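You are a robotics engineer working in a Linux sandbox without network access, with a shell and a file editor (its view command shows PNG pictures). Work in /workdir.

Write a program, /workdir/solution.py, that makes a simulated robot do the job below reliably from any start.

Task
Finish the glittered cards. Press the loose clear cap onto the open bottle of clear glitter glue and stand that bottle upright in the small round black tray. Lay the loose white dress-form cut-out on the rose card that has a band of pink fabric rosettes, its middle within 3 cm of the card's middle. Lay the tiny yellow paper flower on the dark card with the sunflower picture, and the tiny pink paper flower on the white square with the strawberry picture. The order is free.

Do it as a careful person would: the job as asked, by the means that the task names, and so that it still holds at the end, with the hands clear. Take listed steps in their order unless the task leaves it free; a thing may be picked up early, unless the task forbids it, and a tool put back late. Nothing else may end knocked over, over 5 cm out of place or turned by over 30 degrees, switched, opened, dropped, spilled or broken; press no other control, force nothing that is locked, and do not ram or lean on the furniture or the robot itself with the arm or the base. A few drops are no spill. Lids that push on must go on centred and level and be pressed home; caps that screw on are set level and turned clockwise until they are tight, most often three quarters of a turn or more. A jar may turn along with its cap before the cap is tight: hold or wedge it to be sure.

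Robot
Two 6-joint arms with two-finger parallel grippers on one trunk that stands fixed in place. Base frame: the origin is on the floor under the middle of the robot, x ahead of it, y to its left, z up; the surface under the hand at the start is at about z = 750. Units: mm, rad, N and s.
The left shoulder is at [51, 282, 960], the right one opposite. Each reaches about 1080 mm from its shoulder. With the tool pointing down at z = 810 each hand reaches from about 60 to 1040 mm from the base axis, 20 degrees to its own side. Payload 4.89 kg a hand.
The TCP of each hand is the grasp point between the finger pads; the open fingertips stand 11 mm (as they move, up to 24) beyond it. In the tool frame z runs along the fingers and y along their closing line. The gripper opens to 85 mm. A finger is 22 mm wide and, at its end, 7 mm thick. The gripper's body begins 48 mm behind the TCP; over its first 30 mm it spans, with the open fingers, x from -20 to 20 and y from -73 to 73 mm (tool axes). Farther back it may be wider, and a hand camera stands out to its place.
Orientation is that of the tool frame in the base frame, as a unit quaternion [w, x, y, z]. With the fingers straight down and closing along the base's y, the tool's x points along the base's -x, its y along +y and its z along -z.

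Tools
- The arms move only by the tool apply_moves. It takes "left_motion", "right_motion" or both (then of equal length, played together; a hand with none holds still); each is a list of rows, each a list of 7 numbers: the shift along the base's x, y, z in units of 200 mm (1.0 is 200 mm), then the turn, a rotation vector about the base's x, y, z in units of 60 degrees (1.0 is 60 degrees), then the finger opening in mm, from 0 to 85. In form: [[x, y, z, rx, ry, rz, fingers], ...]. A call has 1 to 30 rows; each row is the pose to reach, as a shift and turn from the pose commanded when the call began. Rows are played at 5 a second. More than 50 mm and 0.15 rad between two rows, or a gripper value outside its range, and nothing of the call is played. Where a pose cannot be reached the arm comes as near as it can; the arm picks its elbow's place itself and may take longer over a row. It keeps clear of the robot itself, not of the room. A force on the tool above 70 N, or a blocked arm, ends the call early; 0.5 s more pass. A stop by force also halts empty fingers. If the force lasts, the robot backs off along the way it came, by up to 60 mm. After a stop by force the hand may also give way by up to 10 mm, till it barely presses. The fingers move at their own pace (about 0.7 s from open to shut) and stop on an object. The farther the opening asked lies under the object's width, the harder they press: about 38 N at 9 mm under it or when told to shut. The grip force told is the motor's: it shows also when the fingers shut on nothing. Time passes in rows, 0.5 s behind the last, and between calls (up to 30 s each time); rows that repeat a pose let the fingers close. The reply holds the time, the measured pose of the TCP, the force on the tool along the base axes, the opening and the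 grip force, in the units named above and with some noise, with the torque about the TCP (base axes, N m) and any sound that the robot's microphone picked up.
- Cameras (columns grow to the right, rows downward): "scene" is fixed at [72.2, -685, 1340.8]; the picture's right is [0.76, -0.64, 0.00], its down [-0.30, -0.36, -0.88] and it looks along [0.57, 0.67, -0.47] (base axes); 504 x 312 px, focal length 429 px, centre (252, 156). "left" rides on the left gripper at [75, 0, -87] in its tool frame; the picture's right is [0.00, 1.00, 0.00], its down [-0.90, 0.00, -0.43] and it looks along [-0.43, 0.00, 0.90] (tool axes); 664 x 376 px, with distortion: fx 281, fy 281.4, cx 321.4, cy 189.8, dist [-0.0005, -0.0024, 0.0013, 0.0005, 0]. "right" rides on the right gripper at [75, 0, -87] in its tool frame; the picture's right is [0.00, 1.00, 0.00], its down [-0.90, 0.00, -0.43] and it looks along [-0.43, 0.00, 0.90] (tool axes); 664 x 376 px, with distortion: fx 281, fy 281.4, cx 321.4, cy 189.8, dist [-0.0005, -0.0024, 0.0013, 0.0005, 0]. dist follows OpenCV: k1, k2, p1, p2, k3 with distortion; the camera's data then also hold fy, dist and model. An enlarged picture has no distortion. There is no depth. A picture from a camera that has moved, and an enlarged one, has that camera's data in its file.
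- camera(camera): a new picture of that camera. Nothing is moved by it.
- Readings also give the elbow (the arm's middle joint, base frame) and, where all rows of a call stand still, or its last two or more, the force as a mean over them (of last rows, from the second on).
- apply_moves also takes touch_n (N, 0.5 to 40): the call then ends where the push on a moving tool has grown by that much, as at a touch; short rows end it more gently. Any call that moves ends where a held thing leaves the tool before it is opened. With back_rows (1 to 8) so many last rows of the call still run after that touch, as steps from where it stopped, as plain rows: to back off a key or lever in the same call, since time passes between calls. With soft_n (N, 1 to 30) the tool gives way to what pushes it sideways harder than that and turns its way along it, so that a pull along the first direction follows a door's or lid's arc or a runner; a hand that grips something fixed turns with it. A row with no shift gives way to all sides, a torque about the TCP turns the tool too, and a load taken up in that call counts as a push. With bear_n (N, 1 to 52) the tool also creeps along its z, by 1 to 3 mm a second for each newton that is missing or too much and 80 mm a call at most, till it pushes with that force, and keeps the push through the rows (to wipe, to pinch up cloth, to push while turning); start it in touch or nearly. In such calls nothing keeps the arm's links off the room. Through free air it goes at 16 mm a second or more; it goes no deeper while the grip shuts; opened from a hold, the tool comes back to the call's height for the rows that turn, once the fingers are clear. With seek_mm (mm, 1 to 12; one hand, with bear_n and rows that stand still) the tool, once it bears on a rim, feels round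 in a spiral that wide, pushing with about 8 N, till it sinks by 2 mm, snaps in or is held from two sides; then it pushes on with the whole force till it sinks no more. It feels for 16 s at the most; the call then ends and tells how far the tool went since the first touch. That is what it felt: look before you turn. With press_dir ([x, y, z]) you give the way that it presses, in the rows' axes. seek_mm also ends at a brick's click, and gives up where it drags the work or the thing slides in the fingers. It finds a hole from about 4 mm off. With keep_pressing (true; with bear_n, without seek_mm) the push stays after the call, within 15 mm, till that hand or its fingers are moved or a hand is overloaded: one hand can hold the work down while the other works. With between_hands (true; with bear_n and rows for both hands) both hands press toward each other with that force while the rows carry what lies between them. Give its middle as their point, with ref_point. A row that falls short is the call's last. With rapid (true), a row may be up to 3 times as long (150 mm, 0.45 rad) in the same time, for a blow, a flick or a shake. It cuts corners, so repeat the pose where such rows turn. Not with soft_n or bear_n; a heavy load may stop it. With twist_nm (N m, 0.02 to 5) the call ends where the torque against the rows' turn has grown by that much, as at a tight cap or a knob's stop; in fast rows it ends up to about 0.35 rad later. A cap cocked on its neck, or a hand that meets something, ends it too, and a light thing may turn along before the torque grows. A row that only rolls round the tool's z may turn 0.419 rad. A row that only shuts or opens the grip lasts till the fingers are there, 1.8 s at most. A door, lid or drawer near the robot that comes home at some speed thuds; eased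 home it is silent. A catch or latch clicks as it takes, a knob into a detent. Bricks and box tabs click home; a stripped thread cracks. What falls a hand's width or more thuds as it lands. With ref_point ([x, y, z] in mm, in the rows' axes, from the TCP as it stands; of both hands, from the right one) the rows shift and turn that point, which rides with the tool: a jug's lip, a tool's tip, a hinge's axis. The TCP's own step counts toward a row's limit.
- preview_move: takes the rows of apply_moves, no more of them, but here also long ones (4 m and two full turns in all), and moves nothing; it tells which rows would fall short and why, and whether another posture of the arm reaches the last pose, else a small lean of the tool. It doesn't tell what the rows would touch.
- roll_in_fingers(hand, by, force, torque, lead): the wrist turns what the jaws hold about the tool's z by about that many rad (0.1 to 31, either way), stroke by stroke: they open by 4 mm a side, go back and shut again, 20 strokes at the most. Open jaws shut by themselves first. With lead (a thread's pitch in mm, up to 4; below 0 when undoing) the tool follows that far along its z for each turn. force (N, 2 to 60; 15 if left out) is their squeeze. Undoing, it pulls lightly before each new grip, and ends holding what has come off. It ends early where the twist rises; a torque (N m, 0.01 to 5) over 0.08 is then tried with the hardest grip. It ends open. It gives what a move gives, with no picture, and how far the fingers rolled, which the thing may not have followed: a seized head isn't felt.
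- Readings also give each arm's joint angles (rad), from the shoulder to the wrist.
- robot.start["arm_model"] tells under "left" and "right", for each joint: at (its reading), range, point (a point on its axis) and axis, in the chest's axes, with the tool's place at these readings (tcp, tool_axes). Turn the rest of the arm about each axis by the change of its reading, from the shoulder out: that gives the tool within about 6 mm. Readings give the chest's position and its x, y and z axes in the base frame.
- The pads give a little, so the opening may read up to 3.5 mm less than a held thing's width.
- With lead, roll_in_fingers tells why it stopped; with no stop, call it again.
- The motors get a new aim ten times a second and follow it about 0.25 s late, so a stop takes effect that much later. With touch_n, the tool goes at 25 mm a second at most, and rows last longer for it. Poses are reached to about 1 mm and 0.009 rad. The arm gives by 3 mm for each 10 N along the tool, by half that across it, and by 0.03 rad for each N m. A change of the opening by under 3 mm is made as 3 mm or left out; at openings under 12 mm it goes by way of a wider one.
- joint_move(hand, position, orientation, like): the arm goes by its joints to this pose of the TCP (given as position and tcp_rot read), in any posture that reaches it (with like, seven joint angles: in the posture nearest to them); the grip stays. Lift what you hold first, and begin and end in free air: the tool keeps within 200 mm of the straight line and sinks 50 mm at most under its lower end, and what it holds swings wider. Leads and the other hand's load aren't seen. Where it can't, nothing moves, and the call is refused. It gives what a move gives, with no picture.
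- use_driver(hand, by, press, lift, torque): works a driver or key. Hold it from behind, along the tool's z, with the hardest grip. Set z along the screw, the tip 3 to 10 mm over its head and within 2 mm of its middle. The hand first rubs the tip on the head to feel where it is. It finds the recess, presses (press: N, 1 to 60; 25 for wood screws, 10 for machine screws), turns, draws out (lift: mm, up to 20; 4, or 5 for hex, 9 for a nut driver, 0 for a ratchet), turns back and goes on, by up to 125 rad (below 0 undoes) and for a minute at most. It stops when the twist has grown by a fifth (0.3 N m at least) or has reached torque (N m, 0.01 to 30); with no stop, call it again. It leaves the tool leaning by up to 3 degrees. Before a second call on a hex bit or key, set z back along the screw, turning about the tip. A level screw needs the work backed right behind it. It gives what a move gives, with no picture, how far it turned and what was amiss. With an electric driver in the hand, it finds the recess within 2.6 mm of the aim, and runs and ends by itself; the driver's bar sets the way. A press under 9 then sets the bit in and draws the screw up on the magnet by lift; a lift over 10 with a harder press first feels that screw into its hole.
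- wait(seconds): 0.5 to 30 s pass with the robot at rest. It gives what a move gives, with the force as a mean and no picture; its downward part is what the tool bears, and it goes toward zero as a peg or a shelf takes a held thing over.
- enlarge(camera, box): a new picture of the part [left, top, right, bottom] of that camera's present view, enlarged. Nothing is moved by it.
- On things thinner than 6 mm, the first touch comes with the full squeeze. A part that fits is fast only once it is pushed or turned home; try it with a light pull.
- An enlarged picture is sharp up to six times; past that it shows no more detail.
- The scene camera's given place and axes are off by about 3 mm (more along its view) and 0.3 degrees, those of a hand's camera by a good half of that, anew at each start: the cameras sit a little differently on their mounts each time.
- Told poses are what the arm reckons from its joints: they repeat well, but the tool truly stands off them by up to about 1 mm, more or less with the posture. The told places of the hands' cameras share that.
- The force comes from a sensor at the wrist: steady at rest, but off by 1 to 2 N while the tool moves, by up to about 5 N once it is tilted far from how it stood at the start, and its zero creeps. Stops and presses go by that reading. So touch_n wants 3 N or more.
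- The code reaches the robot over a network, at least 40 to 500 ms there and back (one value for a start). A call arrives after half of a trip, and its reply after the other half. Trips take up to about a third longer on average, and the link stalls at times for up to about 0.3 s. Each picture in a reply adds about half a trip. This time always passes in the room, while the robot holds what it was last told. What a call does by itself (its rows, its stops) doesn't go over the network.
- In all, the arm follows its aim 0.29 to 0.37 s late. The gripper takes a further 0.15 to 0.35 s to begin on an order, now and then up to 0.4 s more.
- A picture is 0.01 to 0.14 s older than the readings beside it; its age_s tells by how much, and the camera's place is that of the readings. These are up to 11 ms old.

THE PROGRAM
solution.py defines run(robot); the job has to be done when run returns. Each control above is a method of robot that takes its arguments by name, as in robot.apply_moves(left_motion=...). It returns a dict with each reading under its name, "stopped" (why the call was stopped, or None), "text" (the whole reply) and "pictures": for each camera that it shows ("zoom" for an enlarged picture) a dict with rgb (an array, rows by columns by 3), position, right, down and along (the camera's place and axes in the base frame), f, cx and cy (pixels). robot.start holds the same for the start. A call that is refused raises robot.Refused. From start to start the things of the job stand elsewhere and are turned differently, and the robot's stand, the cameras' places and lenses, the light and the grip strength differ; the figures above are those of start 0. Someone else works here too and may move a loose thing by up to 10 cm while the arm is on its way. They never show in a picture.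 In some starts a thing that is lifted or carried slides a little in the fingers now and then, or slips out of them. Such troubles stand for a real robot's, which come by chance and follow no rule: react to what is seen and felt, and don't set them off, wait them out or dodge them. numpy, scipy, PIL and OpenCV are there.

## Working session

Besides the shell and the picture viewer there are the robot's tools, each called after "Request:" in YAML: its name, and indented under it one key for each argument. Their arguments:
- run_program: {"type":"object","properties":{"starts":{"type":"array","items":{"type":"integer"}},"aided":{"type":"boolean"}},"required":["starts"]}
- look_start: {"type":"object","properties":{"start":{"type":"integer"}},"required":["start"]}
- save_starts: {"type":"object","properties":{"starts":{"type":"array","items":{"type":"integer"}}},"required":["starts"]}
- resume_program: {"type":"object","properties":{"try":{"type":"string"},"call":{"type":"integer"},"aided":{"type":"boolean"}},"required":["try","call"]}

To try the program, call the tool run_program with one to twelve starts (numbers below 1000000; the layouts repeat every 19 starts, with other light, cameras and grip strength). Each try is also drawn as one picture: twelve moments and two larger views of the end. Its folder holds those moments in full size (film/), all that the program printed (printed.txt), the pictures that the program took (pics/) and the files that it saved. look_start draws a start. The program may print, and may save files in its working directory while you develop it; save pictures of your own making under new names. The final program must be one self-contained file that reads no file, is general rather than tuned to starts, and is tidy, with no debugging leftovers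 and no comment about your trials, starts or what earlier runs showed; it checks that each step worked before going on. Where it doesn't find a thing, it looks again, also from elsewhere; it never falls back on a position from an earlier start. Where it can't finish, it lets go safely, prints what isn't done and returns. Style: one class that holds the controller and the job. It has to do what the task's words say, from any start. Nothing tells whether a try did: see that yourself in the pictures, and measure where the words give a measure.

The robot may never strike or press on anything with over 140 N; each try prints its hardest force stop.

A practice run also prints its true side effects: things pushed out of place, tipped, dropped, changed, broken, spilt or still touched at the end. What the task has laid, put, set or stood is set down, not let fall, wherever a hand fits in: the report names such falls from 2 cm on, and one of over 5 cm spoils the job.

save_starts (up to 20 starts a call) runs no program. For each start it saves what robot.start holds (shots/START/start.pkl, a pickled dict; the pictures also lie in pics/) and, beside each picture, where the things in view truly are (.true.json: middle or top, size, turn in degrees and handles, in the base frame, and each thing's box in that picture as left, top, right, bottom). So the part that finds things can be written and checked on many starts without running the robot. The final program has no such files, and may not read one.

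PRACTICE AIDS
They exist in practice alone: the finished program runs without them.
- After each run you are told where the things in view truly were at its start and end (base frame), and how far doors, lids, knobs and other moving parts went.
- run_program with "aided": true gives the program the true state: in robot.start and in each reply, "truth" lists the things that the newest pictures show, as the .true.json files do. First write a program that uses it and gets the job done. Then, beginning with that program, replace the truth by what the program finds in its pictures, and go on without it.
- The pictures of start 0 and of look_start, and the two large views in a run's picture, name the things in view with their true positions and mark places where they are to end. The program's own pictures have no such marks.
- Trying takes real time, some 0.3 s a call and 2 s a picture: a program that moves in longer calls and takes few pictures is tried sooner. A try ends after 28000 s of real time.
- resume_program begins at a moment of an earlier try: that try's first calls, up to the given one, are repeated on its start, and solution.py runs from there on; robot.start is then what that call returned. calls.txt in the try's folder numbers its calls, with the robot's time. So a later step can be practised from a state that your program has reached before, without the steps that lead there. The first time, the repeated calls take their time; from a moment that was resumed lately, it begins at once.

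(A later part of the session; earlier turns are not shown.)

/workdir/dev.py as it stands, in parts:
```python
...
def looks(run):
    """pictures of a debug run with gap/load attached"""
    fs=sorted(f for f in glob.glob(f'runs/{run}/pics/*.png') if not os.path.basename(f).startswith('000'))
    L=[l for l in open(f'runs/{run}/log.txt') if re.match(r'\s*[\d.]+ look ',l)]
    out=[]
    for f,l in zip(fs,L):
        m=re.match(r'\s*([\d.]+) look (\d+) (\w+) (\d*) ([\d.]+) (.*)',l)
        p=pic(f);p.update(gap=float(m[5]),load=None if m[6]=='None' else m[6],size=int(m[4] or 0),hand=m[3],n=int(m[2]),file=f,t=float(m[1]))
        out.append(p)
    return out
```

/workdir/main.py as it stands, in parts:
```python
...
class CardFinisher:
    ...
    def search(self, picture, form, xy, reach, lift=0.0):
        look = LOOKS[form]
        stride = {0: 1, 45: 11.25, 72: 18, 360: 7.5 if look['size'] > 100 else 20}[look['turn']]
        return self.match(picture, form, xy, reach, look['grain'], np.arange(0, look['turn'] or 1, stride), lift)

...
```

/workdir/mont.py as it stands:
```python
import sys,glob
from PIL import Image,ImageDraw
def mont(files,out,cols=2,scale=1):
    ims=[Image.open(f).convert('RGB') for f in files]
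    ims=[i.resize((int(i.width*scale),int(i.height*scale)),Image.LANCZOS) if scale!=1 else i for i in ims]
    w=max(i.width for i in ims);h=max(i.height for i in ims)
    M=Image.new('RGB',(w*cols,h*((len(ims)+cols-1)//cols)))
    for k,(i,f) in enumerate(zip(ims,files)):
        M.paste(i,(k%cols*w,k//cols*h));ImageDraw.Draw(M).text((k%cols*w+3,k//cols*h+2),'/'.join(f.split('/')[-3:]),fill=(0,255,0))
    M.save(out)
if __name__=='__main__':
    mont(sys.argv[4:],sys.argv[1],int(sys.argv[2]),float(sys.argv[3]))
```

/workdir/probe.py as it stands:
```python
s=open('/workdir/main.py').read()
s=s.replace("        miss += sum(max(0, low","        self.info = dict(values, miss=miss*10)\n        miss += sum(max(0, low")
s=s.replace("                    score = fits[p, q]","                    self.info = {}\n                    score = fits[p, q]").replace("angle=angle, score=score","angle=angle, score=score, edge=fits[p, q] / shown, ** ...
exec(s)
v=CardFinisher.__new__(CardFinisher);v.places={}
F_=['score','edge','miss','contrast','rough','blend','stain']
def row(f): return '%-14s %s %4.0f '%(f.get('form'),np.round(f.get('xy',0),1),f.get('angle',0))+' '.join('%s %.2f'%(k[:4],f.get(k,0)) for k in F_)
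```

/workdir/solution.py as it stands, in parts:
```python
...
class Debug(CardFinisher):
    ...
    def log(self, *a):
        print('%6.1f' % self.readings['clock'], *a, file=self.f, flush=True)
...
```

```bash
cd /workdir && for s in 23 26 27; do echo == $s; grep -v " look \|refine" runs/008_start$s/log.txt | grep -B5 "TROUBLE.*slipped" | cut -c1-190; done; for s in 21 23 25 26 27 30; do grep -B8 "heard" runs/008_start$s/log.txt | grep "TRUE\|touch_n" | tail -3 | cut -c1-140; done
```

```text
== 23
 120.5    TRUE lue bottle [321, -158, 791] 71.0 0; r glue cap [321, -158, 826] -90.0 0
 122.0 l 4  [318.3, -157.5, 831.4] [0.0, 0.0] F [1.1, 0.4, -1.1] gap 25.1 19.4  
 122.0    TRUE lue bottle [321, -158, 826] 71.0 1; r glue cap [321, -157, 860] -91.0 1
 126.0 l 29  [593.4, 36.9, 831.5] [0.0, 0.0] F [-0.4, -0.1, -0.5] gap 14.3 0.1 stopped in row 18 (left hand): the held thing left the tool; the comma 
 126.0    TRUE lue bottle [543, -3, 791] 48.0 0; r glue cap [543, -3, 826] -113.0 0
 126.0 TROUBLE RuntimeError('the bottle slipped out of the fingers')
--
 450.8    TRUE dress form [438, 83, 752] -90.0 0
 452.3 l 4  [445.2, 82.7, 808.1] [0.0, -0.0] F [0.2, 0.6, -0.5] gap 25.7 17.3  
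 452.3    TRUE dress form [438, 83, 786] -90.0 0
 454.8 l 16  [621.9, 46.0, 807.9] [0.0, -0.0] F [-0.6, 1.1, -0.5] gap 16.1 0.0 stopped in row 10 (left hand): the held thing left the tool; the comma 
 454.8    TRUE dress form [571, 54, 752] -84.0 0
 454.8 TROUBLE RuntimeError('the dress form slipped out of the fingers')
--
 549.9    TRUE per flower [380, -21, 752] -90.0 0
 551.4 r 4  [380.3, -20.6, 808.9] [0.0, 0.0] F [0.2, -0.6, -0.6] gap 19.5 15.0  
 551.4    TRUE per flower [380, -20, 787] -90.0 0
 553.6 r 22  [528.8, -83.0, 808.5] [0.0, 0.0] F [-0.3, -0.1, -0.1] gap 9.9 0.0 stopped in row 9 (right hand): the held thing left the tool; the comma 
 553.6    TRUE per flower [493, -59, 752] -135.0 0
 553.6 TROUBLE RuntimeError('the pink flower slipped out of the fingers')
== 26
 532.8 l 3  [449.9, 79.7, 773.6] [-0.0, -0.0] F [-1.7, 2.1, 3.1] gap 25.9 37.4  
 534.5 l 4  [449.9, 78.6, 808.0] [-0.0, -0.0] F [-1.3, -0.8, -0.8] gap 25.9 36.9  
 534.5    TRUE dress form [438, 79, 786] -90.0 0
 538.1 l 16  [705.8, 26.5, 807.4] [-0.0, -0.0] F [-1.9, -0.4, -0.7] gap 16.3 0.0 stopped in row 14 (left hand): the held thing left the tool; the comma 
 538.1    TRUE dress form [657, 32, 767] -78.0 9
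 538.1 TROUBLE RuntimeError('the dress form slipped out of the fingers')
== 27
 544.5    TRUE dress form [489, 131, 752] -90.0 0
 546.2 l 4  [498.6, 130.7, 808.4] [0.0, 0.0] F [-0.4, -0.6, 0.1] gap 24.8 34.8  
 546.2    TRUE dress form [488, 131, 785] -90.0 1
 550.4 l 16  [795.3, 69.3, 808.8] [0.0, 0.0] F [0.3, 0.6, 0.5] gap 15.7 0.1 stopped in row 16 (left hand): the held thing left the tool; the comma 
 550.4    TRUE dress form [705, 64, 766] -74.0 15
 550.4 TROUBLE RuntimeError('the dress form slipped out of the fingers')
  89.9    TRUE r glue cap [371, -242, 852] -90.0 6
  94.8 r 24 {'touch_n': 3} [371.4, -241.0, 842.2] [0.0, 0.0] F [-0.2, -0.3, 2.7] gap 13.7 38.9 stopped in row 21 (right hand): the force on 
  94.8    TRUE lue bottle [371, -241, 791] -150.0 0; r glue cap [371, -242, 827] -90.0 6
  86.0    TRUE r glue cap [322, -161, 852] -90.0 5
  90.9 r 24 {'touch_n': 3} [322.7, -160.2, 842.2] [-0.0, 0.0] F [-0.5, -0.2, 2.4] gap 13.6 19.9 stopped in row 21 (right hand): the force on
  90.9    TRUE r glue cap [322, -161, 827] -90.0 5
  97.2    TRUE r glue cap [463, -349, 851] -90.0 6
 102.4 r 24 {'touch_n': 3} [464.2, -350.3, 841.8] [-0.0, 0.0] F [0.2, -0.1, 2.2] gap 13.6 27.8 stopped in row 21 (right hand): the force on 
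 102.4    TRUE r glue cap [465, -350, 827] -90.0 6
  96.9    TRUE r glue cap [377, -86, 851] -90.0 3
 101.8 r 24 {'touch_n': 3} [376.2, -85.1, 842.7] [-30.0, 0.0] F [-0.1, -0.2, 0.8] gap 11.5 37.9 stopped in row 20 (right hand): the force on
 101.8    TRUE lue bottle [376, -85, 791] 180.0 0; r glue cap [376, -85, 827] -90.0 3
  92.3    TRUE r glue cap [312, -229, 851] -90.0 4
  97.1 r 24 {'touch_n': 3} [313.4, -227.6, 842.2] [0.0, 0.0] F [-0.6, 0.2, 1.4] gap 13.6 43.8 stopped in row 20 (right hand): the force on t
  97.1    TRUE r glue cap [313, -228, 827] -90.0 4
  88.1    TRUE r glue cap [352, -202, 851] -120.0 2
  92.7 r 24 {'touch_n': 3} [347.7, -202.1, 843.0] [15.0, 0.0] F [-0.5, 0.0, 0.9] gap 12.9 35.7 stopped in row 20 (right hand): the force on 
  92.7    TRUE lue bottle [350, -202, 791] 176.0 1; r glue cap [351, -201, 827] -120.0 2
```

```bash
cd /workdir && cat > /tmp/m1.py <<'E'
import sys;sys.path.insert(0,'/workdir')
from dev import *
from mont import mont
fs=[]
L=looks('008_start27')
t=[float(l.split()[0]) for l in open('runs/008_start27/log.txt') if 'slipped' in l][0]
fs+=[p['file'] for p in L if p['t']>t][:4]
L=looks('008_start21')
t=[float(l.split()[0]) for l in open('runs/008_start21/log.txt') if 'TROUBLE' in l][0]
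fs+=[p['file'] for p in L if p['t']<=t][-3:-1]
i=[i for i,p in enumerate(L) if p['load']=='dress form'][0]
fs+=[p['file'] for p in L[i:i+3]]
mont(fs,'/tmp/a.png',3,0.7)
E
python3 /tmp/m1.py
```

```text
(no output)
```

View /tmp/a.png

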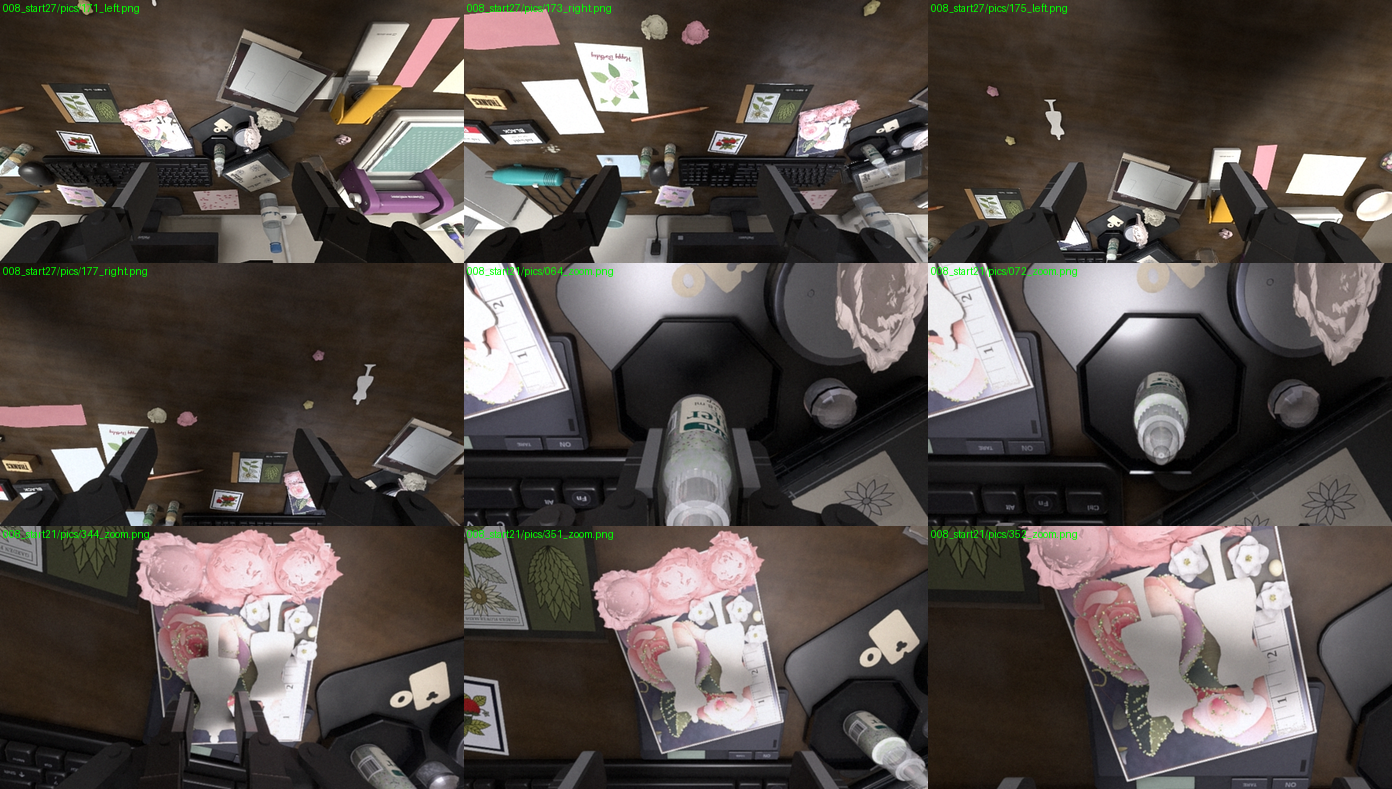

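```bash
cd /workdir && sed -i "s|fs=sorted(f for f in glob.glob(f'runs/{run}/pics/\*.png') if not os.path.basename(f).startswith('000'))|fs=sorted((f for f in glob.glob(f'runs/{run}/pics/*.png') if not os.path.basename(f).startswith('000')),key=lambda f:int(os.path.basename(f).split('_')[0]))|" dev.py && cat > /tmp/m1.py <<'E'
import sys;sys.path.insert(0,'/workdir')
from dev import *
from mont import mont
from probe import *
fs=[]
for r in ('008_start27','008_start26'):
    L=looks(r)
    t=[float(l.split()[0]) for l in open(f'runs/{r}/log.txt') if 'slipped' in l][0]
    Q=[p for p in L if p['t']>t][:6]
    print(r,len(L),[(p['n'],p['size']) for p in Q])
    for p in Q:
        for lift in (0,14):
            F=v.search(p,'dress form',np.array([705,64] if '27' in r else [657,32]),15,lift)
            if F: print(p['n'],lift,row(F[0]))
    fs+=[p['file'] for p in Q]
mont(fs,'/tmp/a.png',3,0.65)
E
python3 /tmp/m1.py; grep -v " look \|TRUE" runs/008_start27/log.txt | grep -A28 "TROUBLE.*slipped" | grep -v "^.......[lr] " | cut -c1-130
```

```text
008_start27 478 [(124, 200), (125, 130), (126, 200), (127, 130), (128, 0), (129, 0)]
124 0 dress form     [705  62]   22 scor 0.76 edge 0.77 miss 0.00 cont 0.18 roug 0.00 blen 0.26 stai 0.05
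124 14 dress form     [705  66]   15 scor 0.74 edge 0.74 miss 0.00 cont 0.20 roug 0.00 blen 0.23 stai 0.05
126 0 dress form     [705  64]   15 scor 0.77 edge 0.77 miss 0.00 cont 0.18 roug 0.00 blen 0.22 stai 0.05
126 14 dress form     [705  62]   22 scor 0.73 edge 0.73 miss 0.00 cont 0.19 roug 0.03 blen 0.29 stai 0.05
128 0 dress form     [705  64]   22 scor 0.50 edge 0.50 miss 0.00 cont 0.18 roug 0.00 blen 0.41 stai 0.05
128 14 dress form     [707  64]   22 scor 0.46 edge 0.46 miss 0.00 cont 0.19 roug 0.00 blen 0.41 stai 0.05
129 0 dress form     [719  56]    0 scor 0.39 edge 0.39 miss 0.00 cont 0.40 roug 0.00 blen 0.30 stai 0.05
129 14 dress form     [703  62]    0 scor 0.40 edge 0.40 miss 0.00 cont 0.38 roug 0.00 blen 0.32 stai 0.05
008_start26 272 [(128, 200), (129, 130), (130, 200), (131, 130), (132, 0), (133, 130)]
128 0 dress form     [661  32]   15 scor 0.66 edge 0.66 miss 0.00 cont 0.18 roug 0.00 blen 0.39 stai 0.05
128 14 dress form     [659  30]   15 scor 0.66 edge 0.67 miss 0.00 cont 0.18 roug 0.00 blen 0.39 stai 0.05
129 0 dress form     [661  32]   15 scor 0.74 edge 0.74 miss 0.00 cont 0.22 roug 0.00 blen 0.42 stai 0.04
129 14 dress form     [659  30]   15 scor 0.67 edge 0.67 miss 0.00 cont 0.21 roug 0.00 blen 0.40 stai 0.04
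130 0 dress form     [659  30]   15 scor 0.72 edge 0.72 miss 0.00 cont 0.19 roug 0.00 blen 0.36 stai 0.06
130 14 dress form     [659  30]   15 scor 0.68 edge 0.68 miss 0.00 cont 0.18 roug 0.00 blen 0.38 stai 0.06
131 0 dress form     [663  32]   15 scor 0.79 edge 0.79 miss 0.00 cont 0.34 roug 0.04 blen 0.39 stai 0.04
131 14 dress form     [659  30]   15 scor 0.77 edge 0.77 miss 0.00 cont 0.33 roug 0.03 blen 0.38 stai 0.04
132 0 dress form     [661  32]   15 scor 0.79 edge 0.79 miss 0.00 cont 0.83 roug 0.03 blen 0.31 stai 0.03
132 14 dress form     [659  30]   15 scor 0.80 edge 0.80 miss 0.00 cont 0.79 roug 0.04 blen 0.28 stai 0.03
133 0 dress form     [663  32]   15 scor 0.69 edge 0.70 miss 0.00 cont 0.15 roug 0.06 blen 0.28 stai 0.05
133 14 dress form     [659  32]   15 scor 0.70 edge 0.71 miss 0.00 cont 0.17 roug 0.06 blen 0.27 stai 0.06
 550.4 TROUBLE RuntimeError('the dress form slipped out of the fingers')
 554.7 DELIVER dress form
 556.3    refine rose card [776.5, 77.3] 15 0.64
 556.3    refine rose card [770.8, 88.4] 26 0.31
 556.3    MEASURE rose card [775.0, 77.0] -> rose card [776.5, 77.3] 15 0.64
 556.3    refine dress form [783.3, 68.9] 172 0.26
 556.3    refine dress form [816.5, 85.3] 280 0.22
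 556.3    MEASURE dress form [795.0, 69.0] -> None
 558.8    refine rose card [776.5, 77.3] 15 0.64
 558.8    refine rose card [768.7, 87.7] 28 0.29
 558.8    MEASURE rose card [777.0, 77.0] -> rose card [776.5, 77.3] 15 0.64
 560.7    refine dress form [781.7, 54.9] 164 0.25
 560.7    refine dress form [774.1, 84.1] 121 0.22
 560.7    MEASURE dress form [795.0, 69.0] -> None
 560.7 TROUBLE RuntimeError('the dress form is not where it was seen')
 560.7 DELIVER dress form
```

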